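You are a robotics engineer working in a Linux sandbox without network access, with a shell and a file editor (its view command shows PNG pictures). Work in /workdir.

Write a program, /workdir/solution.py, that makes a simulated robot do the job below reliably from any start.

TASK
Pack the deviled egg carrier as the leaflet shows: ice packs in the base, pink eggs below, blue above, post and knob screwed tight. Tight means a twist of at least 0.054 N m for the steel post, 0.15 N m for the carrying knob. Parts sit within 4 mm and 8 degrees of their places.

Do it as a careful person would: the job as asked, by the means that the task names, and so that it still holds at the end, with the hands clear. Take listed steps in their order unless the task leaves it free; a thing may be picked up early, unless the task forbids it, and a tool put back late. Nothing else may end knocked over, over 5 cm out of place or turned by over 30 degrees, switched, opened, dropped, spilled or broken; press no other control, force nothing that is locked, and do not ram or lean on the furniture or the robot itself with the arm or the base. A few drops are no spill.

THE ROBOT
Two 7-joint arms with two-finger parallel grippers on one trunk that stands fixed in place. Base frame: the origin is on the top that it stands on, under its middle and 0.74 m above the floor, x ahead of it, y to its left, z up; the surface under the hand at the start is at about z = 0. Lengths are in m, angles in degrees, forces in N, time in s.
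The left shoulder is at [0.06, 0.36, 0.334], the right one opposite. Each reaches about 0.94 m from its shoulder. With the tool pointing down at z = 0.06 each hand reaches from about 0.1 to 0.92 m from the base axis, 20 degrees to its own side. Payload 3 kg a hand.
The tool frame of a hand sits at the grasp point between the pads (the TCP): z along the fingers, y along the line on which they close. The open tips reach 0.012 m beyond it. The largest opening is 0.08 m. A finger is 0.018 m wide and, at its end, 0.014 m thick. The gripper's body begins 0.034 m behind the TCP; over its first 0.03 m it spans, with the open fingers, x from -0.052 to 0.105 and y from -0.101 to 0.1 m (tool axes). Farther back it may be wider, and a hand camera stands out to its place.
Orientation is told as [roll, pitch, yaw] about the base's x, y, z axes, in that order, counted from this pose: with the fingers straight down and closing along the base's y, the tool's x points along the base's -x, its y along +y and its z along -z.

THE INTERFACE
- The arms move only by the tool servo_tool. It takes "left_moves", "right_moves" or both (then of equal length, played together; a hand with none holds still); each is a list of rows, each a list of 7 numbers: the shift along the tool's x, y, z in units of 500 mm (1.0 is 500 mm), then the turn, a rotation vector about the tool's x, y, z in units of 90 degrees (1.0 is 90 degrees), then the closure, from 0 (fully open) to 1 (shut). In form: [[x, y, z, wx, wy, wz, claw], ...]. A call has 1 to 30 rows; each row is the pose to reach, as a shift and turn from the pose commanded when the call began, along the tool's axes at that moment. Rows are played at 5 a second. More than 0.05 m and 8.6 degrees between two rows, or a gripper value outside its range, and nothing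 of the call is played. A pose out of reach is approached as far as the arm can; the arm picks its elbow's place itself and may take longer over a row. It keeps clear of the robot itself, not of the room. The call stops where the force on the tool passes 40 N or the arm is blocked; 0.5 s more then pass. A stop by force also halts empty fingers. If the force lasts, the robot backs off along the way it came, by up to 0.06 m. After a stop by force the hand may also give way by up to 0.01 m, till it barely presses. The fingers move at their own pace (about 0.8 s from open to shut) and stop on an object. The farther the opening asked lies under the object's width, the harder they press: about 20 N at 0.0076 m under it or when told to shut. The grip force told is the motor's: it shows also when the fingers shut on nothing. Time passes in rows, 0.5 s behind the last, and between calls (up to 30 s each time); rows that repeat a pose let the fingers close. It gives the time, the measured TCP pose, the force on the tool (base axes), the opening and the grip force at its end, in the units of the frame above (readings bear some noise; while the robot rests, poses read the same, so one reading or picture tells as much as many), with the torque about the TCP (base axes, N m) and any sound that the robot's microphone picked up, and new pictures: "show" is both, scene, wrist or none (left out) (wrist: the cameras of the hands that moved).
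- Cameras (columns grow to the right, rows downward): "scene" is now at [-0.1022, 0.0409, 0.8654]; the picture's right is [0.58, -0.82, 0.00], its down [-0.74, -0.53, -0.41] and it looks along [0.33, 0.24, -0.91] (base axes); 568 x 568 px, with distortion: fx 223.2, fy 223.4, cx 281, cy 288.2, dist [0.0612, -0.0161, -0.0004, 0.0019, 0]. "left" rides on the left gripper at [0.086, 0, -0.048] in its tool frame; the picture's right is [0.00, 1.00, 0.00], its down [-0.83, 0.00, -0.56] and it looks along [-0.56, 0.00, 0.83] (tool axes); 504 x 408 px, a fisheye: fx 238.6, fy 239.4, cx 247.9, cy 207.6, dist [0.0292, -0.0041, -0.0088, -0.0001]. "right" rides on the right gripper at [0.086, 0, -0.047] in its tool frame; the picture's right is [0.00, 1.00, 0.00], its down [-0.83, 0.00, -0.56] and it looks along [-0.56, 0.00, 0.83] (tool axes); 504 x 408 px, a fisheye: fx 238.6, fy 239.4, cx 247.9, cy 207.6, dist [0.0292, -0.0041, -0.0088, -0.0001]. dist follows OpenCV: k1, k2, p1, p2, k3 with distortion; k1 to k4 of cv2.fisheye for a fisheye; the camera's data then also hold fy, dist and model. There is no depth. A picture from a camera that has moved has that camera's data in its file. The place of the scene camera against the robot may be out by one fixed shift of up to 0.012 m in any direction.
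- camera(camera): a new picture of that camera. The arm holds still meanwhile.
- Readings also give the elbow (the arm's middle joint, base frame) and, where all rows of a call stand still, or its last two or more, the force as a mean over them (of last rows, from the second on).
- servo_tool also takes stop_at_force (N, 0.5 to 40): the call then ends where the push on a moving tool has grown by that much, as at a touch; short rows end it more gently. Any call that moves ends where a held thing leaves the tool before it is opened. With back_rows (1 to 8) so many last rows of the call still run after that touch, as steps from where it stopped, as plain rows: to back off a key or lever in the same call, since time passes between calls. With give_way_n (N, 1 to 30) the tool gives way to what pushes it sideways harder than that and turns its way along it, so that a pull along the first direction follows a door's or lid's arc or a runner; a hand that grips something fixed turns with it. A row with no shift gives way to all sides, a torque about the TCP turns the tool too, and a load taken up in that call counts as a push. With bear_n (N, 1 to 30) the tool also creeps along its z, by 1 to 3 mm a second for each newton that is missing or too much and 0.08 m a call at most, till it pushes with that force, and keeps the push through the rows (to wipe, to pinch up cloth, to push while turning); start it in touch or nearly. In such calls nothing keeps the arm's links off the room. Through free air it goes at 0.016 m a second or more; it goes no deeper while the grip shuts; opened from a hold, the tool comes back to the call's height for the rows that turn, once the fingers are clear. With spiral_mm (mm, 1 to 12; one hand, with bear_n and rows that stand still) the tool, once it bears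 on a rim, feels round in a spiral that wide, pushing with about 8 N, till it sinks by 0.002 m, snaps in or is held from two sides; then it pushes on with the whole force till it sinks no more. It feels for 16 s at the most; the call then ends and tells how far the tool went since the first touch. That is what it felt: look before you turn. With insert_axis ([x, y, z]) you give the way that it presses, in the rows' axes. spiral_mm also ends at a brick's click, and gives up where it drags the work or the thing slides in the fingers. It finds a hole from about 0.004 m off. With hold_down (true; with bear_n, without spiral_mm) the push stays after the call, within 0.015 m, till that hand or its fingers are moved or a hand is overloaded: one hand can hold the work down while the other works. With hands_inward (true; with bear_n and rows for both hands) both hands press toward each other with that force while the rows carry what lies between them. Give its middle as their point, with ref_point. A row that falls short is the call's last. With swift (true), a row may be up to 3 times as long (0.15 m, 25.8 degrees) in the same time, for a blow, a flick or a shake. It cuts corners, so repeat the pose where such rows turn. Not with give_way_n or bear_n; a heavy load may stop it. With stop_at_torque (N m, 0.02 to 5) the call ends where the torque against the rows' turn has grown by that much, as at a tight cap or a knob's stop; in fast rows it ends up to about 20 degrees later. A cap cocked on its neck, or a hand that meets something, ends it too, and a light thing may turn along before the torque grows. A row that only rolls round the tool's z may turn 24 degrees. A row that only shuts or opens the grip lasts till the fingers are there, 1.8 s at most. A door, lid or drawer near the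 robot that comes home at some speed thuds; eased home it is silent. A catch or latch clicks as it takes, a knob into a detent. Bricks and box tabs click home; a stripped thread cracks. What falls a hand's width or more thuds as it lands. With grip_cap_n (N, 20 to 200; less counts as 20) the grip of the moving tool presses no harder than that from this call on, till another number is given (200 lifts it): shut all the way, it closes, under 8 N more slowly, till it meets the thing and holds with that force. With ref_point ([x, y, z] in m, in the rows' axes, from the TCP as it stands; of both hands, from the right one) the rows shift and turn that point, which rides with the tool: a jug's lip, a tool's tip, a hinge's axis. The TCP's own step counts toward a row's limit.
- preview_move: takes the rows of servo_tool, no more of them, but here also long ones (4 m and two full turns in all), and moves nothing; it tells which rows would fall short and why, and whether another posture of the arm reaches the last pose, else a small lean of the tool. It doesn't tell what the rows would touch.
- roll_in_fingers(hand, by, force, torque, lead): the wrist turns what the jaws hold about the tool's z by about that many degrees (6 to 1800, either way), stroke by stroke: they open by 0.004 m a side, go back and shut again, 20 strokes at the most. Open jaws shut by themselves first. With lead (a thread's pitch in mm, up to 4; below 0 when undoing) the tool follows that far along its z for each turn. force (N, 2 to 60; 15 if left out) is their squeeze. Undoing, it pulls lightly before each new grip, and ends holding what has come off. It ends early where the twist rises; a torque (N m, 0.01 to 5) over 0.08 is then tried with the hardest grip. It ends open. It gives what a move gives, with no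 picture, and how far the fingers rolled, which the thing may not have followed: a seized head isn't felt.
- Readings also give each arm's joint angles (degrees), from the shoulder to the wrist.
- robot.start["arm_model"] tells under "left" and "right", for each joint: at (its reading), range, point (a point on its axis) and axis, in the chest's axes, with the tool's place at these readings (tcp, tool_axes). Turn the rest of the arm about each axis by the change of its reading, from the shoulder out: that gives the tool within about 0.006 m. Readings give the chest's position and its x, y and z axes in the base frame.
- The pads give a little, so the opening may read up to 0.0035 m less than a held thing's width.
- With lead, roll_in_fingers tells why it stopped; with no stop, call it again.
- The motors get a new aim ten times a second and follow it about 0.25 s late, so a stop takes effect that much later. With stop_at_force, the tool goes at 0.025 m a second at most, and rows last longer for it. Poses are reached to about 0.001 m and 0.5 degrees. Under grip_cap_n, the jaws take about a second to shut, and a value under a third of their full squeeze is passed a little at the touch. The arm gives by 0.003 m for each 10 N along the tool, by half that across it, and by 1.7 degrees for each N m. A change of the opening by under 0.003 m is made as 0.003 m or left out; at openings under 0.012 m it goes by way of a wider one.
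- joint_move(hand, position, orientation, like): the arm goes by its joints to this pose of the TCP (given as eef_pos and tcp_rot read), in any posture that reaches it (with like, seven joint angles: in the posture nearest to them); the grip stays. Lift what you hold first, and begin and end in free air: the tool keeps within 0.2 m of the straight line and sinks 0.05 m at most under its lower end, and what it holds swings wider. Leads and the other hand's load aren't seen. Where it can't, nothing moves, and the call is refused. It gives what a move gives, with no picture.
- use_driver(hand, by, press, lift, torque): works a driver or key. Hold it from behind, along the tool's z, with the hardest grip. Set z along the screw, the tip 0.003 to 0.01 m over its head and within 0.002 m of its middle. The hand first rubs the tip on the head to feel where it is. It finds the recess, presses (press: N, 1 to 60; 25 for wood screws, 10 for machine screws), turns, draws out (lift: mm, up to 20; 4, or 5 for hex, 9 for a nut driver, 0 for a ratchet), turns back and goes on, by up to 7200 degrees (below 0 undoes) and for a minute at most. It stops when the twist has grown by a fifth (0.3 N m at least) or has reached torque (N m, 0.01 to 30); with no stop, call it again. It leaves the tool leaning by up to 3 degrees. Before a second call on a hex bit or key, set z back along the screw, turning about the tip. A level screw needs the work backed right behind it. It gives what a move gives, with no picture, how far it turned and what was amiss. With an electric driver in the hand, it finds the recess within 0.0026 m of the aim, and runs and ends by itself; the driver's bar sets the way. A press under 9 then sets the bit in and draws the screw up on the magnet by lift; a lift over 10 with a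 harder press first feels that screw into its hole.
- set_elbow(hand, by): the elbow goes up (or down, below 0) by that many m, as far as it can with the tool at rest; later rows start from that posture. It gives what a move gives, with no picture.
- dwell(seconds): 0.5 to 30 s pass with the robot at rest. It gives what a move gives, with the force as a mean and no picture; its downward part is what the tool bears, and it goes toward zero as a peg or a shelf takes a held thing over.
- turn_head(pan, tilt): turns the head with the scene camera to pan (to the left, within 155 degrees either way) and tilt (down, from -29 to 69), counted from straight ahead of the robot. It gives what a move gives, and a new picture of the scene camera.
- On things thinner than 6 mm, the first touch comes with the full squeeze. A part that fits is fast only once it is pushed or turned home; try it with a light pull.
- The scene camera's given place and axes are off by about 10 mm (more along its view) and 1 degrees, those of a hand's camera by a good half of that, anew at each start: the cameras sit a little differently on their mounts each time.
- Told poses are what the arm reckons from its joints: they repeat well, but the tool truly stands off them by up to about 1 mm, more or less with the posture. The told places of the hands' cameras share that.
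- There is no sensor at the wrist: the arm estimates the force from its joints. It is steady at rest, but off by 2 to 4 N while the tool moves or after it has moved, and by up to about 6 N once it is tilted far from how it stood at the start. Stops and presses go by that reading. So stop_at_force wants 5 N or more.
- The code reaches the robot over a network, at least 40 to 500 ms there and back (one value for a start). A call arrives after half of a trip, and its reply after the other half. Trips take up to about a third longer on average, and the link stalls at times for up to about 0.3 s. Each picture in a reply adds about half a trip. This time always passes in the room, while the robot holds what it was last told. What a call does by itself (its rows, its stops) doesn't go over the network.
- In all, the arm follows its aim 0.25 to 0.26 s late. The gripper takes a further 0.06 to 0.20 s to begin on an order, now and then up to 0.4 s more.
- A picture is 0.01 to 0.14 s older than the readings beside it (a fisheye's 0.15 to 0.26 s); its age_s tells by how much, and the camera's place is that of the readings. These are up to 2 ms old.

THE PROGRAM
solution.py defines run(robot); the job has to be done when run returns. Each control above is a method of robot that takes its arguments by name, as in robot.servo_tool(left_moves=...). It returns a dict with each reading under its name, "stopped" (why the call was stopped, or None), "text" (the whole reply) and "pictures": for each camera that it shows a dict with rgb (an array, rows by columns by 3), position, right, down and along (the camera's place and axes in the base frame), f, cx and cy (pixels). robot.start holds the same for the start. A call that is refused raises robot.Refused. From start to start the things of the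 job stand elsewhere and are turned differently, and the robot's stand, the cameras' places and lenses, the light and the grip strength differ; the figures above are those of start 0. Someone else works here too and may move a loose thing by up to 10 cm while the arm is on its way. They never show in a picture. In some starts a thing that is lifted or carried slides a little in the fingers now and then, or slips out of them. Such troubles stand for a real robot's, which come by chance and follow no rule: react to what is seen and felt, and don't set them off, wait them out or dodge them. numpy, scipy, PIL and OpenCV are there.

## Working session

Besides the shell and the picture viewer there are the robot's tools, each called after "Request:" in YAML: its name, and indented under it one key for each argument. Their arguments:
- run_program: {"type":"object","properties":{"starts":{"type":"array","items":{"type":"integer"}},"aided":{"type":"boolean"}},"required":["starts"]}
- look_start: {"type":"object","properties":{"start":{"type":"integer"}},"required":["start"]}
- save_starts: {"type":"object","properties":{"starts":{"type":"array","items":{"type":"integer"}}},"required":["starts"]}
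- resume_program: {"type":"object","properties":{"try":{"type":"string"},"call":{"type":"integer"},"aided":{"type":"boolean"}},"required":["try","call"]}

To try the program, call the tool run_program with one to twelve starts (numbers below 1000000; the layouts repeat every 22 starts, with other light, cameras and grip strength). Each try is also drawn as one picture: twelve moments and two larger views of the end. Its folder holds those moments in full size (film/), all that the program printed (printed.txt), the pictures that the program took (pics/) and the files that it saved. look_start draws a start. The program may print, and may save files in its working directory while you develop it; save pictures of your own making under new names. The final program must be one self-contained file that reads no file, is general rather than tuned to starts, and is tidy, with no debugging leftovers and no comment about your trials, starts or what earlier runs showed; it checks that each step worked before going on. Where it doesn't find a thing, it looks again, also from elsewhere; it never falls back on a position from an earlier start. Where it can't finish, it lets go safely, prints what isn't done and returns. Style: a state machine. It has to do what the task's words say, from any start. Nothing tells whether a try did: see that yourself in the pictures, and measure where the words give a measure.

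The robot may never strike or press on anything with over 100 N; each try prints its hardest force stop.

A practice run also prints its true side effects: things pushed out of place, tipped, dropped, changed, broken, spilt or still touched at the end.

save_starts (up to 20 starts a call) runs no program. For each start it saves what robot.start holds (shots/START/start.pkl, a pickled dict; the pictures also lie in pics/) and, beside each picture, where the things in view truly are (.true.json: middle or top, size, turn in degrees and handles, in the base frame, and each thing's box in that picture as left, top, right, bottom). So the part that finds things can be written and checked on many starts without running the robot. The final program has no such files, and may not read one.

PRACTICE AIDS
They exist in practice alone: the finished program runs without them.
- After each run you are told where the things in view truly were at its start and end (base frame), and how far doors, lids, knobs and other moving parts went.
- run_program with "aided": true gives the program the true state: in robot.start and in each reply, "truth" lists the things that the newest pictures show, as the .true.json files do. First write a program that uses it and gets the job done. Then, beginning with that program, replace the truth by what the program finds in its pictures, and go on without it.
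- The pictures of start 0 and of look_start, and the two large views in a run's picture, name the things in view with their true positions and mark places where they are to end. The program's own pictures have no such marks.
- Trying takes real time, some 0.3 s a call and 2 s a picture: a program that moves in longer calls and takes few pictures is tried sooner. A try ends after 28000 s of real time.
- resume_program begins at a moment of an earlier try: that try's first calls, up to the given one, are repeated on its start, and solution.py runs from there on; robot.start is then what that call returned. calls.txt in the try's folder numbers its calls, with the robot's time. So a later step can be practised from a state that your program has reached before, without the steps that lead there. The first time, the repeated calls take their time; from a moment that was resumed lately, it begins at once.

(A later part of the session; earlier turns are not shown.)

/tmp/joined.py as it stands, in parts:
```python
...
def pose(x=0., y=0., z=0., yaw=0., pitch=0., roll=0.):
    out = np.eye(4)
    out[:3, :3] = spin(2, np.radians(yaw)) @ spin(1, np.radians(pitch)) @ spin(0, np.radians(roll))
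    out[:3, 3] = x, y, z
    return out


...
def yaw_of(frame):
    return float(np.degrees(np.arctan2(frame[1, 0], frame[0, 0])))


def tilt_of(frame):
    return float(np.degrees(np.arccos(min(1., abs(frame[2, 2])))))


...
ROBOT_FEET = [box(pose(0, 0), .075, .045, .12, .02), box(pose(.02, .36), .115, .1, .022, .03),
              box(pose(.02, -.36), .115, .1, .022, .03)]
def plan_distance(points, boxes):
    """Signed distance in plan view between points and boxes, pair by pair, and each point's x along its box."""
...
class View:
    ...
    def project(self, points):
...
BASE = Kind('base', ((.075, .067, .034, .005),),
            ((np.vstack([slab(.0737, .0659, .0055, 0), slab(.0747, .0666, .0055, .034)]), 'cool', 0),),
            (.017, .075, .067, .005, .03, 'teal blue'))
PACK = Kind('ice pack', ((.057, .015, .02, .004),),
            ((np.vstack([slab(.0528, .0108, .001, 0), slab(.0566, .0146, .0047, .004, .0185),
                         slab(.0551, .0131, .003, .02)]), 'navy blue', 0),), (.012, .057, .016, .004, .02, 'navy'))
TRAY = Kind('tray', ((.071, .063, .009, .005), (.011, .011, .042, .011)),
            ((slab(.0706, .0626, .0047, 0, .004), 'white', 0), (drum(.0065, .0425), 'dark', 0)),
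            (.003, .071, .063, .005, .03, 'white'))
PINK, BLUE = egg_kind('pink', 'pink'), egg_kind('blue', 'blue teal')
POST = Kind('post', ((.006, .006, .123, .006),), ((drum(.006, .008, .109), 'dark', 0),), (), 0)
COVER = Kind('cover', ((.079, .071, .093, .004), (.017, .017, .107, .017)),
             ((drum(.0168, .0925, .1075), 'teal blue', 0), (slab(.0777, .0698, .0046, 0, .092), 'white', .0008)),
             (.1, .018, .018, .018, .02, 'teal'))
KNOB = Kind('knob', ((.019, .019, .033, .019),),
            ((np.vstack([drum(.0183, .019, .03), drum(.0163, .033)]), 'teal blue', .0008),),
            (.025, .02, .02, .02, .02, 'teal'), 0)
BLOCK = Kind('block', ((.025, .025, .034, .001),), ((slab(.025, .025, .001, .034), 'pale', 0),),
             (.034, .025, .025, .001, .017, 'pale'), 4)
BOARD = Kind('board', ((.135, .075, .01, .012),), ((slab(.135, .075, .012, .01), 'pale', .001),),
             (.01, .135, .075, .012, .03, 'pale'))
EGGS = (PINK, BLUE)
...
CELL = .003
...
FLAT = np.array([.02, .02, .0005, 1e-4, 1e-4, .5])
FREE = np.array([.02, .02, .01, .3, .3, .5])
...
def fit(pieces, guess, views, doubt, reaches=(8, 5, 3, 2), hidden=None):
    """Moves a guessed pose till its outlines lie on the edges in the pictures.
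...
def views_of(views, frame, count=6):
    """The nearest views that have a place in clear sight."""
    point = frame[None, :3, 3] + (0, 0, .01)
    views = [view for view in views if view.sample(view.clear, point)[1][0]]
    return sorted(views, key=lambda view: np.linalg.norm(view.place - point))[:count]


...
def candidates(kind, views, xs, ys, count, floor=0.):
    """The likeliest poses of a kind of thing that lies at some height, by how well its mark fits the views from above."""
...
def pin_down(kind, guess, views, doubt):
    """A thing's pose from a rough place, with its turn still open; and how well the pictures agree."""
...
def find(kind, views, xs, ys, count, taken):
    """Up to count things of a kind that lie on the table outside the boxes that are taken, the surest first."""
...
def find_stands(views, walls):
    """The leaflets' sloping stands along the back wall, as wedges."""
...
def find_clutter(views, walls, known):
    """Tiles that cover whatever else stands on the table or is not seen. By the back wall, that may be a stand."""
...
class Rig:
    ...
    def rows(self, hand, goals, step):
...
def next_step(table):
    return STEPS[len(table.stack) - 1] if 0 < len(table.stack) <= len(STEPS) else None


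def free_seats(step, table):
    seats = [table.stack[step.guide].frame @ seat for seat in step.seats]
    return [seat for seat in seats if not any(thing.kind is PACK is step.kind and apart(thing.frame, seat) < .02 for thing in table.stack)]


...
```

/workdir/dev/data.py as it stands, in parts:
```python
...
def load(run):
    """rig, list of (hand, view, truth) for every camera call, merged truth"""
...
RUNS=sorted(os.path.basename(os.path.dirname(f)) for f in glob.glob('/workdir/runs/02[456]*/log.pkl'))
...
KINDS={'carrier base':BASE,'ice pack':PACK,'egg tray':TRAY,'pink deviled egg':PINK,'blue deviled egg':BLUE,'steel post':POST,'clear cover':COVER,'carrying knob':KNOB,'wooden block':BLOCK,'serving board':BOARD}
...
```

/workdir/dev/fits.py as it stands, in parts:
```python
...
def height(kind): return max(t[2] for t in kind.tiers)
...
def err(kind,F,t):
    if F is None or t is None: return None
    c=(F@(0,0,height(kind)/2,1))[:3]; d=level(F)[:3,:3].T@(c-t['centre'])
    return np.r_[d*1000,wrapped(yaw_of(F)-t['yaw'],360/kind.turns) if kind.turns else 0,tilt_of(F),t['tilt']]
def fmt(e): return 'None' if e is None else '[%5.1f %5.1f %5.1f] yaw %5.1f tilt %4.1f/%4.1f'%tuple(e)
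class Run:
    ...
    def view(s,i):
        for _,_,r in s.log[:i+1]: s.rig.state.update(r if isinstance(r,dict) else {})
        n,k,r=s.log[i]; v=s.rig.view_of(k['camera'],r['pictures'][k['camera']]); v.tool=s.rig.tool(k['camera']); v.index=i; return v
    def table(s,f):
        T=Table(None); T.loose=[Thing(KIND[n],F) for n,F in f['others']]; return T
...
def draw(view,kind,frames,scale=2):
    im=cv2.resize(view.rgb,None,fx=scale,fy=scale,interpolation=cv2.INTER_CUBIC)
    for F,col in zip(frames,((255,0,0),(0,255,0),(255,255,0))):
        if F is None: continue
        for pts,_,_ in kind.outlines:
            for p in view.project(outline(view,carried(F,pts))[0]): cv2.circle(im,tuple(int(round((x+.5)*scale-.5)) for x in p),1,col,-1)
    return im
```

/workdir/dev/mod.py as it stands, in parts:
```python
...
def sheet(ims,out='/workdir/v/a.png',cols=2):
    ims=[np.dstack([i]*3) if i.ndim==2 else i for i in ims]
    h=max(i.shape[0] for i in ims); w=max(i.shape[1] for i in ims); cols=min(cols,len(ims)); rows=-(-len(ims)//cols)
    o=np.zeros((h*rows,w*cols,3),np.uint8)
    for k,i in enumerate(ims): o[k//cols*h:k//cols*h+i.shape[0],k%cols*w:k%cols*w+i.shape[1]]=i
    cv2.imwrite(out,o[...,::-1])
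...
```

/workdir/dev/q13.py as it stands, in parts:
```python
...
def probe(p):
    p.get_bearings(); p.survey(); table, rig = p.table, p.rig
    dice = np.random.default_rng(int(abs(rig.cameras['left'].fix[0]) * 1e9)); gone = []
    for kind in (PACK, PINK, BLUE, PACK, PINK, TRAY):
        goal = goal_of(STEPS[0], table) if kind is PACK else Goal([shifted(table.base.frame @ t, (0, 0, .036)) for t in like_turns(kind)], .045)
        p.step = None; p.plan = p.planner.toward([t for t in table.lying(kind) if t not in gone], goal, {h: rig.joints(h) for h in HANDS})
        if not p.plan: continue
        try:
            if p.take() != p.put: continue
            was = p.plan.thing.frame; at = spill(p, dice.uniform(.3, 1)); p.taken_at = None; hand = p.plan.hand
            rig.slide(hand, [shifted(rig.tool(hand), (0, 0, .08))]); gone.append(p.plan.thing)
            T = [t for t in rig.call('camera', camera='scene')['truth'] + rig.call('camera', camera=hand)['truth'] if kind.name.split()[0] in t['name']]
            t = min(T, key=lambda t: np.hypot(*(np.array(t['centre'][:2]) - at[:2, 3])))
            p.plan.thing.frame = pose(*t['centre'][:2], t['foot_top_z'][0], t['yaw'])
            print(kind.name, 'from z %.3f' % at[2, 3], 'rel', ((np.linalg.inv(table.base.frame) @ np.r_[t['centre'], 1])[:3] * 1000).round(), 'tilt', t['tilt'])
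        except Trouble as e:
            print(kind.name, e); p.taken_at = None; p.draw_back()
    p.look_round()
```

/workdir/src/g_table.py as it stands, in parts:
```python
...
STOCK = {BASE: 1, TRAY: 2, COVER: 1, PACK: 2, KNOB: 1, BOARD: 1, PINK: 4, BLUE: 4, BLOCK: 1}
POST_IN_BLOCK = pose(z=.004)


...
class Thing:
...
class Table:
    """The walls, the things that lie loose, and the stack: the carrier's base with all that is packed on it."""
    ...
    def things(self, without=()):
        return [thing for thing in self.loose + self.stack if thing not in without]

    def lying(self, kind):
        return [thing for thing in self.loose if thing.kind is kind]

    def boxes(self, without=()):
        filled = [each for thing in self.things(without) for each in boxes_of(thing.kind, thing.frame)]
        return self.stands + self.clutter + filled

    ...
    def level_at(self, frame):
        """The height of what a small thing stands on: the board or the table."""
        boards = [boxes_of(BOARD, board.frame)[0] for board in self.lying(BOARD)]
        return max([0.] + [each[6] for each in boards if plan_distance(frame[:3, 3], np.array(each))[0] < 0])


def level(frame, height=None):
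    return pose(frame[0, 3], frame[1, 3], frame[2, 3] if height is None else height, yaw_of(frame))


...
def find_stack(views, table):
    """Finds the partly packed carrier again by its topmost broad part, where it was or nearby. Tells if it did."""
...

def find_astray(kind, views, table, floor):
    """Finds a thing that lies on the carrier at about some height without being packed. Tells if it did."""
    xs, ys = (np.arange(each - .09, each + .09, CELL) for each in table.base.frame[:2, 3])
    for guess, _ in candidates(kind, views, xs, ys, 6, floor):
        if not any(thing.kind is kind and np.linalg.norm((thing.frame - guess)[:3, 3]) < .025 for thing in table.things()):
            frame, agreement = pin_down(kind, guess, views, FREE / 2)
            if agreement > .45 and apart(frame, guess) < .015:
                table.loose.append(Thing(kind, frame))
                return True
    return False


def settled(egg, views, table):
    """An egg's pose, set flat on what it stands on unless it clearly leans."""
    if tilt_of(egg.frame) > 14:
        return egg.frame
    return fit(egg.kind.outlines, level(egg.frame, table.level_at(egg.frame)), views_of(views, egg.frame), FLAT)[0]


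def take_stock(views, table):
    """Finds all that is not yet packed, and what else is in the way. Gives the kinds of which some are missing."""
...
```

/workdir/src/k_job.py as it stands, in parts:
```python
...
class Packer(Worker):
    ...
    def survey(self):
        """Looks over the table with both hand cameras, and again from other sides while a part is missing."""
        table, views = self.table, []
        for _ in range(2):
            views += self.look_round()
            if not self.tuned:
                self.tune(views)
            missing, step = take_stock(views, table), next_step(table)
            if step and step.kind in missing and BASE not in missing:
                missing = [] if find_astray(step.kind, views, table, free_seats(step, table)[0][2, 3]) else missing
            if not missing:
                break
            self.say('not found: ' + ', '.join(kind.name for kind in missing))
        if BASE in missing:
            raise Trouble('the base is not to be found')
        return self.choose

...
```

View /workdir/v/a.png

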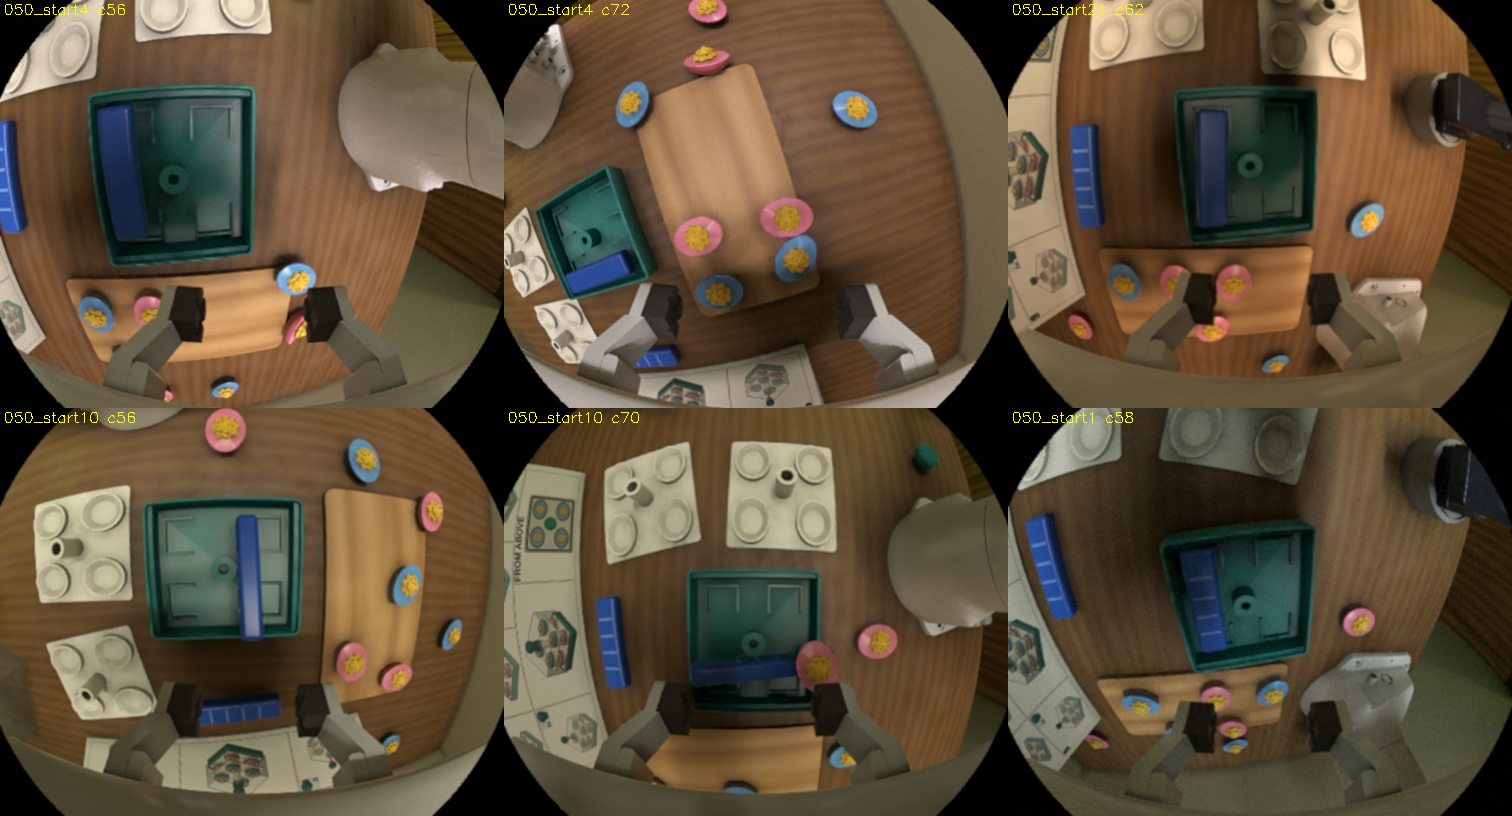

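```bash
cd /workdir && cat dev/fits.py dev/mod.py | cut -c1-240; cat dev/t_world.py | cut -c1-200 | head -30
```

```text
"""fits.py RUN [filter]: the close fits of a run against the truth; replay(run, i) gives what is needed to redo one."""
import sys; sys.path.insert(0,'/workdir/dev')
from data import *
from calls import rundir, getlog
NAME={v.name:k for k,v in KINDS.items()}; KIND={v.name:v for v in KINDS.values()}
def height(kind): return max(t[2] for t in kind.tiers)
def truth_of(log,i,kind,near):
    L=[t for t in log[i][2].get('truth') or [] if t['name']==NAME[kind.name]]
    return min(L,key=lambda t:np.linalg.norm(np.array(t['centre'])-near[:3,3])) if L else None
def err(kind,F,t):
    if F is None or t is None: return None
    c=(F@(0,0,height(kind)/2,1))[:3]; d=level(F)[:3,:3].T@(c-t['centre'])
    return np.r_[d*1000,wrapped(yaw_of(F)-t['yaw'],360/kind.turns) if kind.turns else 0,tilt_of(F),t['tilt']]
def fmt(e): return 'None' if e is None else '[%5.1f %5.1f %5.1f] yaw %5.1f tilt %4.1f/%4.1f'%tuple(e)
class Run:
    def __init__(s,name):
        s.dir=rundir(name); s.log=getlog(name); s.dev=pickle.load(open(s.dir+'/dev.pkl','rb')); s.fits=s.dev['fits']
        s.rig=Rig(Fake(s.log[0][2]))
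        for n,(fix,wood) in s.dev['cams'].items(): s.rig.cameras[n].fix,s.rig.cameras[n].wood=fix,wood
    def view(s,i):
        for _,_,r in s.log[:i+1]: s.rig.state.update(r if isinstance(r,dict) else {})
        n,k,r=s.log[i]; v=s.rig.view_of(k['camera'],r['pictures'][k['camera']]); v.tool=s.rig.tool(k['camera']); v.index=i; return v
    def table(s,f):
        T=Table(None); T.loose=[Thing(KIND[n],F) for n,F in f['others']]; return T
if __name__=='__main__':
    for name in sys.argv[1].split(','):
        R=Run(name)
        for j,f in enumerate(R.fits):
            i=f['views'][0] if f['views'] else None
            if i is None or len(f['views'])>1: continue
            kind=KIND[f['kind']]; t=truth_of(R.log,i,kind,f['guess'])
            line=f"{j:3d} c{i} s{f['step']} {f['state'][:6]:6s} {'held' if f['held'] else '    '} {f['kind']:9s} guess {fmt(err(kind,f['guess'],t))} | out {fmt(err(kind,f['out'],t))}"
            if len(sys.argv)<3 or all(w in line for w in sys.argv[2:]): print(line)
def draw(view,kind,frames,scale=2):
    im=cv2.resize(view.rgb,None,fx=scale,fy=scale,interpolation=cv2.INTER_CUBIC)
    for F,col in zip(frames,((255,0,0),(0,255,0),(255,255,0))):
        if F is None: continue
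        for pts,_,_ in kind.outlines:
            for p in view.project(outline(view,carried(F,pts))[0]): cv2.circle(im,tuple(int(round((x+.5)*scale-.5)) for x in p),1,col,-1)
    return im
"""Concatenate src modules and exec them: from mod import *"""
import glob,sys,pickle,time,json,os
_src=''.join(open(f).read() for f in sorted(glob.glob('/workdir/src/*.py')))
open('/tmp/joined.py','w').write(_src)
exec(compile(_src,'/tmp/joined.py','exec'))
np.set_printoptions(precision=3,suppress=True,linewidth=180)
def sheet(ims,out='/workdir/v/a.png',cols=2):
    ims=[np.dstack([i]*3) if i.ndim==2 else i for i in ims]
    h=max(i.shape[0] for i in ims); w=max(i.shape[1] for i in ims); cols=min(cols,len(ims)); rows=-(-len(ims)//cols)
    o=np.zeros((h*rows,w*cols,3),np.uint8)
    for k,i in enumerate(ims): o[k//cols*h:k//cols*h+i.shape[0],k%cols*w:k%cols*w+i.shape[1]]=i
    cv2.imwrite(out,o[...,::-1])
def start_of(s): return pickle.load(open(f'/workdir/shots/{s}/start.pkl','rb'))
import sys; sys.path.insert(0,'/workdir/dev')
from data import *
BYNAME={k.name:k for k in (*STOCK,POST)}
for run in sys.argv[1:] or RUNS:
    log=pickle.load(open(f'/workdir/runs/{run}/log.pkl','rb')); T={}
    for _,_,r in log:
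        for t in (r.get('truth') or []) if not isinstance(r,str) else []: T[(t['name'],tuple(np.round(t['centre'],2)))]=t
    w=pickle.load(open(f'/workdir/worlds/{run.split("start")[1]}.pkl','rb')); out=[]
    for t in T.values():
        k=KINDS.get(t['name'])
        if k is None or k in (BOARD,BLOCK): continue
        L=[F for n,F in w['things'] if n==k.name]
        if not L: out.append('none '+k.name); continue
        d,F=min([(np.hypot(*((F@(0,0,.0155 if k in EGGS else 0,1))[:2]-t['centre'][:2]))*1000,F) for F in L],key=lambda v:v[0])
        dy=wrapped(yaw_of(F)-t['yaw'],180) if k.turns else 0
        if d>2.5 or abs(dy)>(5 if k in EGGS else 1.5) or abs(tilt_of(F)-t['tilt'])>6: out.append(f'{k.name} d{d:.1f} yaw{dy:.0f} tilt{tilt_of(F):.0f}/{t["tilt"]}')
    if out: print(run,out)
```

```bash
cd /workdir && python3 - <<'E'
p='src/g_table.py'; s=open(p).read()
a=s.index('def find_astray'); b=s.index('def settled')
s=s[:a]+'''def find_fallen(kind, views, table, xs, ys):
    """A thing that has fallen onto others, so that it lies higher or leans; or None."""
    alike = np.array([thing.frame[:3, 3] for thing in table.things() if thing.kind is kind]).reshape(-1, 3)
    taken = np.array(ROBOT_FEET + table.stands)

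    def new(frame):
        return (np.linalg.norm(alike - frame[:3, 3], axis=1).min(initial=1) > .02 and frame[2, 3] > -.005
                and plan_distance(frame[:3, 3], taken)[0].min() > 0)

    highest = max([0.] + [thing.frame[2, 3] for thing in table.stack]) + .035
    trials = [pin_down(kind, guess, views, FREE) for floor in np.arange(0, highest, .017)
              for guess, _ in candidates(kind, views, xs, ys, len(alike) + 2, floor) if new(guess)]
    frame, agreement = max([(None, 0.)] + [trial for trial in trials if new(trial[0])], key=lambda trial: trial[1])
    return Thing(kind, frame) if agreement > .45 else None


'''+s[b:]
open(p,'w').write(s)
E
cat > dev/t_fall.py <<'E'
"""t_fall.py RUNS: the stock after the last look round of a drop probe, against the truth"""
import sys; sys.path.insert(0,'/workdir/dev')
from fits import *
import mod
def setup(name):
    R=Run(name); idx=[i for i,(n,k,r) in enumerate(R.log) if n=='camera']; last=max(i for i in idx if R.log[i][1]['camera']=='scene')
    views=[R.view(i) for i in idx if i>last+1][-12:]; T={}
    for v in views:
        for t in R.log[v.index][2].get('truth') or []: T[(t['name'],tuple(np.round(t['centre'],2)))]=t
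    w=pickle.load(open(f'/workdir/worlds/{int(name.split("start")[1])%22}.pkl','rb')); tb=Table(w['walls']); tb.stack=[Thing(BASE,w['things'][0][1])]
    return views,tb,list(T.values())
def report(tb,T):
    for t in T:
        k=KINDS.get(t['name'])
        if k is None or k in (BOARD,BLOCK,POST): continue
        L=[(np.linalg.norm(e[:3]),e) for th in tb.things() if th.kind is k for e in [err(k,th.frame,t)]]
        d,e=min(L,key=lambda x:x[0]) if L else (99,None)
        if d>3.5 or t['tilt']>3 or e[4]>3 or t['foot_top_z'][0]>.012: print('    ',k.name,t['centre'],'tilt',t['tilt'],fmt(e) if d<30 else 'MISSING')
if __name__=='__main__':
  for name in sys.argv[1:]:
    views,tb,T=setup(name); t=time.time(); missing=take_stock(views,tb); print(name,len(views),[k.name for k in missing],round(time.time()-t,1))
    if len(sys.argv)>1 and 'find_fallen' not in take_stock.__code__.co_names:
      xs, ys = np.arange(-.05, tb.walls[0], CELL), np.arange(-.55, tb.walls[1], CELL)
      for k in missing:
        while k is not BASE and sum(x.kind is k for x in tb.things())<STOCK[k]:
            th=find_fallen(k,views,tb,xs,ys); print('  fallen',k.name,th and th.frame[:3,3],round(time.time()-t,1))
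            if not th: break
            tb.loose.append(th)
    report(tb,T)
E
python3 dev/t_fall.py 050_start{2,4,6,9,10,16,21}
```

```text
050_start2 12 ['tray', 'ice pack'] 5.9
  fallen tray [0.345 0.381 0.033] 6.8
  fallen ice pack None 7.7
     ice pack [0.335, 0.44, 0.019] tilt 12 MISSING
     tray [0.345, 0.382, 0.055] tilt 0 [ -1.4   0.0  -1.3] yaw   0.5 tilt  0.1/ 0.0
050_start4 12 ['tray', 'ice pack', 'pink egg'] 5.6
  fallen tray [0.365 0.388 0.034] 6.6
  fallen ice pack None 7.5
  fallen pink egg [0.31 0.47 0.01] 9.2
     ice pack [0.346, 0.423, 0.022] tilt 180 MISSING
     ice pack [0.425, 0.391, 0.01] tilt 0 MISSING
     pink egg [0.158, 0.643, 0.019] tilt 37 [ -0.3  -0.3  -0.8] yaw  -1.5 tilt 38.4/37.0
     pink egg [0.303, 0.47, 0.024] tilt 28 [ -0.2  -0.7  -0.4] yaw   2.8 tilt 25.7/28.0
     tray [0.366, 0.387, 0.055] tilt 0 [  0.8   0.6   0.0] yaw   0.2 tilt  0.2/ 0.0
050_start6 12 ['tray', 'pink egg', 'blue egg'] 5.6
  fallen tray [0.344 0.452 0.027] 6.6
  fallen pink egg [0.422 0.776 0.03 ] 8.0
  fallen blue egg None 10.4
     ice pack [0.454, 0.74, 0.02] tilt 0 [ -2.0  -4.4  -9.9] yaw   0.7 tilt  0.0/ 0.0
     pink egg [0.424, 0.777, 0.046] tilt 0 [ -1.5  -0.4  -0.2] yaw   0.2 tilt  2.4/ 0.0
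     tray [0.344, 0.446, 0.047] tilt 16 [ -0.3  -0.5  -0.3] yaw  -0.4 tilt 16.4/16.0
     blue egg [0.343, 0.562, 0.022] tilt 0 MISSING
050_start9 12 ['tray'] 5.1
  fallen tray [0.228 0.017 0.021] 6.0
     tray [0.228, 0.011, 0.041] tilt 17 [ -0.3  -0.5  -0.1] yaw   0.4 tilt 16.4/17.0
     blue egg [0.416, 0.241, 0.02] tilt 31 [ -0.1  -0.1  -1.4] yaw   3.4 tilt 34.2/31.0
050_start10 12 ['tray', 'ice pack', 'pink egg'] 5.7
  fallen tray [0.407 0.307 0.017] 6.7
  fallen ice pack [0.308 0.466 0.026] 7.5
  fallen pink egg [0.24  0.467 0.034] 8.9
     ice pack [0.307, 0.47, 0.035] tilt 90 [ -0.6  -1.1   0.1] yaw   2.1 tilt 18.2/90.0
     ice pack [0.489, 0.53, 0.017] tilt 7 [  0.7  -4.4  -7.0] yaw  -4.6 tilt  0.0/ 7.0
     pink egg [0.239, 0.467, 0.05] tilt 6 [  0.2   0.3  -0.3] yaw   0.7 tilt  6.7/ 6.0
     tray [0.408, 0.301, 0.038] tilt 14 [  0.5   0.4  -0.6] yaw   0.3 tilt 14.2/14.0
     blue egg [0.33, 0.539, 0.018] tilt 31 [  0.4   0.3  -0.5] yaw   0.4 tilt 31.0/31.0
050_start16 12 ['tray', 'blue egg'] 5.3
  fallen tray [0.354 0.338 0.023] 6.2
  fallen blue egg [0.34  0.512 0.035] 8.3
     tray [0.355, 0.331, 0.043] tilt 19 [  0.0   0.2   0.0] yaw   0.4 tilt 19.0/19.0
     blue egg [0.341, 0.512, 0.05] tilt 0 [  0.7   0.8   0.3] yaw  -1.7 tilt  2.5/ 0.0
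050_start21 12 ['ice pack'] 4.8
  fallen ice pack [0.291 0.094 0.024] 5.5
     ice pack [0.292, 0.095, 0.022] tilt 168 [ -0.9  -1.8  11.1] yaw   1.9 tilt 19.1/168.0
```

```bash
cd /workdir && cat > /tmp/s.py <<'E'
import sys; sys.path.insert(0,'/workdir/dev')
from t_fall import *
for name in sys.argv[1:]:
    views,tb,T=setup(name); take_stock(views,tb)
    for th in tb.things():
        if th.kind in (PACK,TRAY,COVER,KNOB,BASE):
            vs=views_of(views,th.frame); a=fit(th.kind.outlines,th.frame,vs,FLAT,(3,2))[1]; t=min([t for t in T if t['name']==NAME[th.kind.name]],key=lambda t:np.linalg.norm(t['centre']-th.frame[:3,3]))
            F,b,_=fit(th.kind.outlines,th.frame,vs,FREE*(1,1,1,.1 if th.kind is PACK else 1,1,1),(8,6,5,3,2,2))
            print(name[4:],f'{th.kind.name:9s} {a:.2f} {b:.2f}',fmt(err(th.kind,F,t)),'z %.1f'%(F[2,3]*1000))
E
python3 /tmp/s.py 050_start{2,6,10,21}
```

```text
start2 tray      0.79 0.81 [ -1.4  -0.1  -0.8] yaw   0.1 tilt  0.7/ 0.0 z -0.8
start2 cover     0.66 0.69 [ -1.5  -0.0  -1.7] yaw   0.1 tilt  0.6/ 0.0 z -1.2
start2 ice pack  0.76 0.85 [ -3.3  -3.0  -3.2] yaw   1.5 tilt  3.6/ 0.0 z -3.2
start2 knob      0.81 0.82 [ -0.2   0.3  -3.3] yaw   0.0 tilt  4.6/ 0.0 z -2.7
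start2 base      0.56 0.60 [ -1.0  -0.1  -0.9] yaw  -0.3 tilt  3.1/ 0.0 z -0.8
start6 tray      0.89 0.88 [  0.1   0.3   0.2] yaw  -0.2 tilt  0.3/ 0.0 z 0.2
start6 cover     0.71 0.74 [  0.6  -0.2  -2.4] yaw  -0.8 tilt  0.5/ 0.0 z -1.9
start6 ice pack  0.59 0.58 [ -0.6   0.4  -0.0] yaw  -0.6 tilt  0.9/ 0.0 z -0.0
start6 ice pack  0.63 0.70 [  0.7  -1.5  -5.0] yaw  -1.9 tilt  4.6/ 0.0 z 5.1
start6 knob      0.81 0.90 [ -0.9   0.6  -3.3] yaw   0.0 tilt  2.0/ 0.0 z -2.8
start6 base      0.63 0.64 [  0.2  -0.9   0.8] yaw  -0.2 tilt  3.0/ 0.0 z 0.8
start10 tray      0.92 0.92 [ -0.0  -0.2  -0.1] yaw   0.2 tilt  0.2/ 0.0 z -0.1
start10 cover     0.75 0.76 [ -0.1  -0.3  -1.4] yaw  -0.2 tilt  0.2/ 0.0 z -0.9
start10 ice pack  0.87 0.90 [ -0.5  -1.8  -3.5] yaw   1.2 tilt  8.8/ 7.0 z 3.6
start10 knob      0.93 0.94 [ -0.6  -0.0  -2.8] yaw   0.0 tilt  5.0/ 0.0 z -2.3
start10 base      0.64 0.66 [  0.7   0.1   1.0] yaw   0.1 tilt  1.9/ 0.0 z 1.0
start21 tray      0.94 0.94 [ -0.3  -0.7  -0.1] yaw   0.4 tilt  0.1/ 0.0 z -0.1
start21 tray      0.88 0.89 [ -0.5  -0.6  -0.1] yaw   0.4 tilt  0.2/ 0.0 z -0.1
start21 cover     0.70 0.73 [  0.0   1.2  -3.3] yaw  -0.9 tilt  0.4/ 0.0 z -2.8
start21 ice pack  0.90 0.91 [ -0.5  -1.0  -3.3] yaw   0.4 tilt  1.5/ 0.0 z -3.3
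start21 knob      0.87 0.89 [  0.8   0.7  -3.3] yaw   0.0 tilt  5.1/ 0.0 z -2.8
start21 base      0.92 0.92 [ -0.6  -1.1   2.3] yaw   0.0 tilt  4.7/ 0.0 z 2.4
```

```bash
cd /workdir && python3 - <<'E'
def sub(p,a,b,n=1):
    s=open(p).read(); assert s.count(a)>=1,(p,a); open(p,'w').write(s.replace(a,b) if n==0 else s.replace(a,b,n))
p='src/g_table.py'; s=open(p).read()
a=s.index('def settled')
s=s[:a]+'''def settled(thing, views, table):
    """A thing's pose, set flat on what it stands on unless it clearly leans or lies on something else."""
    kind, views = thing.kind, views_of(views, thing.frame)
    if kind in EGGS:
        flat = level(thing.frame, table.level_at(thing.frame))
        return thing.frame if tilt_of(thing.frame) > 14 else fit(kind.outlines, flat, views, FLAT)[0]
    free = fit(kind.outlines, thing.frame, views, freedom(kind), (8, 6, 5, 3, 2, 2))[0]
    return free if free[2, 3] > RAISED else thing.frame


def take_stock(views, table):
    """Finds all that is not yet packed, and what else is in the way. Gives the kinds of which some are missing."""
    xs, ys = np.arange(-.05, table.walls[0], CELL), np.arange(-.55, table.walls[1], CELL)
    table.stands, table.clutter, table.loose = find_stands(views, table.walls), [], []
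    missing = [BASE] if table.stack and not find_stack(views, table) else []
    post_is_loose = not any(thing.kind is POST for thing in table.stack)
    for kind, count in STOCK.items():
        count -= sum(thing.kind is kind for thing in table.stack)
        taken = ROBOT_FEET + (table.stands if kind is BOARD else table.boxes(table.lying(BOARD)))
        found = [Thing(kind, frame) for frame in find(kind, views, xs, ys, count, taken)] if count else []
        (table.stack if kind is BASE else table.loose).extend(found)
        if kind in PARTS:
            for thing in found:
                thing.frame = settled(thing, views, table)
            while len(found) < count and (fallen := find_fallen(kind, views, table, xs, ys)):
                found.append(fallen)
                table.loose.append(fallen)
        if len(found) < count and (kind not in (BOARD, BLOCK) or post_is_loose):
            missing.append(kind)
    if post_is_loose:
        table.loose += [Thing(POST, block.frame @ POST_IN_BLOCK) for block in table.lying(BLOCK)]
    table.clutter = find_clutter(views, table.walls, ROBOT_FEET + table.boxes())
    return missing
'''
s=s.replace("POST_IN_BLOCK = pose(z=.004)\n","PARTS = (PACK, TRAY, PINK, BLUE, COVER, KNOB)\nPOST_IN_BLOCK = pose(z=.004)\nRAISED = .0028\n")
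s=s.replace("trials = [pin_down(kind, guess, views, FREE) for","trials = [pin_down(kind, guess, views, freedom(kind)) for")
s=s.replace('''def find_fallen(''','''def freedom(kind):
    """The doubt for a thing that may lean. An ice pack's outline hardly tells its roll from its height."""
    return FREE * (1, 1, 1, .1 if kind is PACK else 1, 1, 1)


def find_fallen(''')
open(p,'w').write(s)
sub('src/k_job.py','''            missing, step = take_stock(views, table), next_step(table)
            if step and step.kind in missing and BASE not in missing:
                missing = [] if find_astray(step.kind, views, table, free_seats(step, table)[0][2, 3]) else missing
''','''            missing = take_stock(views, table)
''')
E
python3 dev/t_fall.py 050_start{2,4,6,9,10,16,21} 2>&1 | grep -v "egg.*tilt 3"
cat > dev/t_stock.py <<'E'
"""t_stock.py GLOB: the first survey's stock: anything missing or raised"""
import sys; sys.path.insert(0,'/workdir/dev')
from fits import *
for d in sorted(sum((glob.glob('/workdir/runs/'+g) for g in sys.argv[1].split(',')),[])):
    if not os.path.exists(d+'/dev.pkl'): continue
    name=os.path.basename(d); R=Run(name); idx=[i for i,(n,k,r) in enumerate(R.log) if n=='camera'][:12]; views=[R.view(i) for i in idx]
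    tb=Table(np.array(R.dev['marks'][0][1]['walls'])); missing=take_stock(views,tb); zs={}
    for th in tb.loose:
        if th.kind in (PACK,TRAY,COVER,KNOB): zs.setdefault(th.kind.name[:4],[]).append(round(fit(th.kind.outlines,th.frame,views_of(views,th.frame),freedom(th.kind),(8,6,5,3,2,2))[0][2,3]*1000,1))
    print(name,[k.name for k in missing],{k:[float(x) for x in v] for k,v in zs.items()},flush=True)
E
export OMP_NUM_THREADS=1 OPENBLAS_NUM_THREADS=1; (python3 dev/t_stock.py '044_*,048_*' > /tmp/m0.txt 2>&1 & python3 dev/t_stock.py '049_*,042_*' > /tmp/m1.txt 2>&1; wait); cat /tmp/m0.txt /tmp/m1.txt
```

```text
050_start2 12 [] 8.2
     ice pack [0.335, 0.44, 0.019] tilt 12 MISSING
     tray [0.345, 0.382, 0.055] tilt 0 [ -1.4   0.0  -1.3] yaw   0.5 tilt  0.1/ 0.0
050_start4 12 ['ice pack'] 9.7
     ice pack [0.346, 0.423, 0.022] tilt 180 MISSING
     ice pack [0.425, 0.391, 0.01] tilt 0 MISSING
     pink egg [0.303, 0.47, 0.024] tilt 28 [ -0.2  -0.7  -0.4] yaw   2.8 tilt 25.7/28.0
     tray [0.366, 0.387, 0.055] tilt 0 [  0.8   0.6   0.0] yaw   0.2 tilt  0.2/ 0.0
050_start6 12 ['blue egg'] 10.9
     ice pack [0.454, 0.74, 0.02] tilt 0 [  0.7  -1.5  -5.0] yaw  -1.9 tilt  4.6/ 0.0
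     pink egg [0.424, 0.777, 0.046] tilt 0 [ -1.5  -0.4  -0.2] yaw   0.2 tilt  2.4/ 0.0
     tray [0.344, 0.446, 0.047] tilt 16 [ -0.3  -0.5  -0.3] yaw  -0.4 tilt 16.4/16.0
     blue egg [0.343, 0.562, 0.022] tilt 0 MISSING
050_start9 12 [] 6.4
     tray [0.228, 0.011, 0.041] tilt 17 [ -0.3  -0.5  -0.1] yaw   0.4 tilt 16.4/17.0
050_start10 12 [] 9.5
     ice pack [0.307, 0.47, 0.035] tilt 90 [ -0.7  -1.8   0.1] yaw   4.2 tilt  9.8/90.0
     ice pack [0.489, 0.53, 0.017] tilt 7 [ -0.5  -1.8  -3.5] yaw   1.2 tilt  8.8/ 7.0
     pink egg [0.239, 0.467, 0.05] tilt 6 [  0.2   0.3  -0.3] yaw   0.7 tilt  6.7/ 6.0
     tray [0.408, 0.301, 0.038] tilt 14 [  0.5   0.4  -0.6] yaw   0.3 tilt 14.2/14.0
050_start16 12 [] 8.7
     tray [0.355, 0.331, 0.043] tilt 19 [  0.0   0.2   0.0] yaw   0.4 tilt 19.0/19.0
     blue egg [0.341, 0.512, 0.05] tilt 0 [  0.7   0.8   0.3] yaw  -1.7 tilt  2.5/ 0.0
050_start21 12 [] 5.6
     ice pack [0.292, 0.095, 0.022] tilt 168 MISSING
044_start0 [] {'tray': [-0.5, 1.1], 'cove': [-2.0], 'ice ': [-2.1, -1.8], 'knob': [-1.6]}
044_start1 [] {'tray': [0.5, -0.9], 'cove': [-0.4], 'ice ': [-3.2, -4.2], 'knob': [0.2]}
044_start13 [] {'tray': [-0.4, 0.1], 'cove': [-1.0], 'ice ': [-2.1, -2.9], 'knob': [-2.0]}
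044_start17 [] {'tray': [0.0, 0.9], 'cove': [-0.7], 'ice ': [-1.6, -2.8], 'knob': [-2.2]}
044_start18 [] {'tray': [-0.6, -0.2], 'cove': [-1.4], 'ice ': [-2.4, -3.3], 'knob': [-2.1]}
044_start2 [] {'tray': [-1.3, -0.7], 'cove': [-1.5], 'ice ': [-3.2, -2.6], 'knob': [-1.7]}
044_start20 [] {'tray': [-0.1, -0.0], 'cove': [-1.4], 'ice ': [-1.7, -1.3], 'knob': [-2.9]}
044_start3 [] {'tray': [-0.7, 0.6], 'cove': [-1.5], 'ice ': [-1.5, -0.7], 'knob': [2.0]}
044_start5 [] {'tray': [-0.3, 0.6], 'cove': [-0.7], 'ice ': [-2.2, -3.2], 'knob': [-1.5]}
044_start8 [] {'tray': [-0.6, 0.3], 'cove': [-1.6], 'ice ': [-1.4, -2.1], 'knob': [-2.0]}
048_start190 [] {'tray': [-0.4, 0.2], 'cove': [-1.3], 'ice ': [-1.9, -2.5], 'knob': [-0.4]}
048_start261 [] {'tray': [-0.3, 0.4], 'cove': [-1.4], 'ice ': [-1.7, -2.0], 'knob': [-1.3]}
042_start0 [] {'tray': [-0.7, 1.1], 'cove': [-1.8], 'ice ': [-2.3, -2.0], 'knob': [-1.1]}
042_start1 [] {'tray': [0.1, 1.0], 'cove': [-0.7], 'ice ': [-2.8, -3.0], 'knob': [1.0]}
042_start13 [] {'tray': [0.1, 0.3], 'cove': [-0.9], 'ice ': [-1.8, -2.3], 'knob': [-1.8]}
042_start17 [] {'tray': [0.0, 0.7], 'cove': [-0.8], 'ice ': [-1.3, -2.5], 'knob': [-1.9]}
042_start18 [] {'tray': [-0.6, 0.0], 'cove': [-1.0], 'ice ': [-2.0, -2.7], 'knob': [-1.9]}
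042_start2 [] {'tray': [-0.1, -0.0], 'cove': [-0.5], 'ice ': [-2.4, -2.0], 'knob': [-1.1]}
042_start20 [] {'tray': [-0.3, -0.0], 'cove': [-1.3], 'ice ': [-2.0, -1.3], 'knob': [-2.7]}
042_start3 [] {'tray': [-0.5, 0.7], 'cove': [-1.8], 'ice ': [-1.9, -1.8], 'knob': [2.0]}
042_start7 [] {'tray': [-0.1, 0.5], 'cove': [0.1], 'ice ': [-2.2, -1.9], 'knob': [-0.5]}
042_start8 [] {'tray': [-0.9, 0.2], 'cove': [-1.0], 'ice ': [-1.7, -2.6], 'knob': [-1.4]}
049_start334 [] {'tray': [-0.3, -0.1], 'cove': [-1.2], 'ice ': [-1.3, -1.6], 'knob': [-1.5]}
049_start358 [] {'tray': [-1.0, 0.5], 'cove': [-0.2], 'ice ': [-1.4, -2.0], 'knob': [-3.5]}
049_start381 [] {'tray': [-0.8, -0.5], 'cove': [-1.2], 'ice ': [-2.7, -2.5], 'knob': [-2.3]}
049_start405 [] {'tray': [0.1, 1.0], 'cove': [-1.5], 'ice ': [-1.9, -2.6], 'knob': [-1.8]}
049_start428 [] {'tray': [-0.0, -0.6], 'cove': [-1.0], 'ice ': [-3.1, -2.8], 'knob': [-1.4]}
049_start451 [] {'tray': [0.1, 0.1], 'cove': [-1.4], 'ice ': [-1.2, -1.5], 'knob': [-3.2]}
049_start474 [] {'tray': [0.4, 1.5], 'cove': [-0.7], 'ice ': [-1.3, -2.6], 'knob': [-1.5]}
```

```bash
cd /workdir && sed -i 's/^RAISED = .0028/RAISED = .003/' src/g_table.py && cat > /tmp/s.py <<'E'
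import sys; sys.path.insert(0,'/workdir/dev')
from t_fall import *
import mod
ims=[]
for name in sys.argv[1:]:
    views,tb,T=setup(name); pd=mod.pin_down; rows=[]
    def spy(kind,guess,views,doubt):
        out=pd(kind,guess,views,doubt)
        if kind is PACK and doubt[2]>.001: print(name,guess[:3,3],'->',out[0][:3,3],round(yaw_of(out[0])),round(tilt_of(out[0])),round(out[1],2)); rows.append(out)
        return out
    mod.pin_down=spy; take_stock(views,tb); mod.pin_down=pd
    F=max(rows,key=lambda r:r[1])[0]
    for v in views_of(views,F)[:3]:
        im=draw(v,PACK,[F],2); c=(v.project(F[None,:3,3])[0]*2).astype(int); ims.append(np.pad(im,((150,150),(150,150),(0,0)))[c[1]:c[1]+300,c[0]:c[0]+300])
sheet(ims,cols=6)
E
python3 /tmp/s.py 050_start{2,21,10,4}
```

```text
050_start2 [0.469 0.497 0.   ] -> [ 0.476  0.474 -0.008] 94 1 0.7
050_start2 [0.475 0.437 0.   ] -> [ 0.478  0.45  -0.009] 95 1 0.52
050_start2 [0.466 0.437 0.017] -> [ 0.477  0.464 -0.009] 96 2 0.71
050_start2 [0.457 0.497 0.017] -> [ 0.475  0.482 -0.009] 94 1 0.59
050_start2 [0.451 0.479 0.034] -> [ 0.474  0.466 -0.004] 98 5 0.83
050_start2 [0.457 0.449 0.034] -> [ 0.473  0.468 -0.002] 95 0 0.87
050_start2 [0.448 0.509 0.034] -> [0.468 0.494 0.002] 103 14 0.51
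050_start21 [0.292 0.095 0.   ] -> [0.296 0.094 0.022] 94 3 0.43
050_start21 [0.427 0.083 0.   ] -> [ 0.428  0.087 -0.004] 101 4 0.56
050_start21 [0.292 0.095 0.017] -> [0.296 0.094 0.022] 94 3 0.44
050_start21 [0.421 0.083 0.017] -> [ 0.428  0.088 -0.005] 102 3 0.54
050_start21 [0.292 0.098 0.034] -> [0.296 0.094 0.022] 93 5 0.44
050_start21 [0.409 0.113 0.034] -> [ 0.422  0.112 -0.003] 103 2 0.91
050_start21 [0.295 0.068 0.034] -> [0.297 0.086 0.024] 94 1 0.32
050_start10 [0.487 0.56  0.   ] -> [0.491 0.532 0.003] 104 9 0.91
050_start10 [0.496 0.5   0.   ] -> [ 0.494  0.528 -0.001] 103 8 0.83
050_start10 [0.478 0.557 0.017] -> [0.491 0.532 0.003] 104 9 0.9
050_start10 [0.487 0.497 0.017] -> [ 0.494  0.528 -0.001] 103 9 0.81
050_start10 [0.472 0.53  0.034] -> [0.491 0.531 0.003] 104 9 0.9
050_start10 [0.31  0.47  0.034] -> [0.308 0.468 0.025] 3 10 0.55
050_start10 [0.478 0.5   0.034] -> [0.49  0.531 0.004] 103 8 0.9
050_start4 [0.442 0.386 0.   ] -> [ 0.425  0.391 -0.002] 140 2 0.37
050_start4 [0.463 0.359 0.   ] -> [0.47  0.352 0.001] 140 1 0.23
050_start4 [0.451 0.362 0.017] -> [0.446 0.353 0.032] 94 5 0.19
050_start4 [0.445 0.392 0.017] -> [0.444 0.396 0.031] 91 3 0.2
050_start4 [0.445 0.356 0.034] -> [0.446 0.338 0.032] 93 1 0.17
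050_start4 [ 0.478 -0.139  0.034] -> [ 0.487 -0.138  0.025] 138 5 0.2
```

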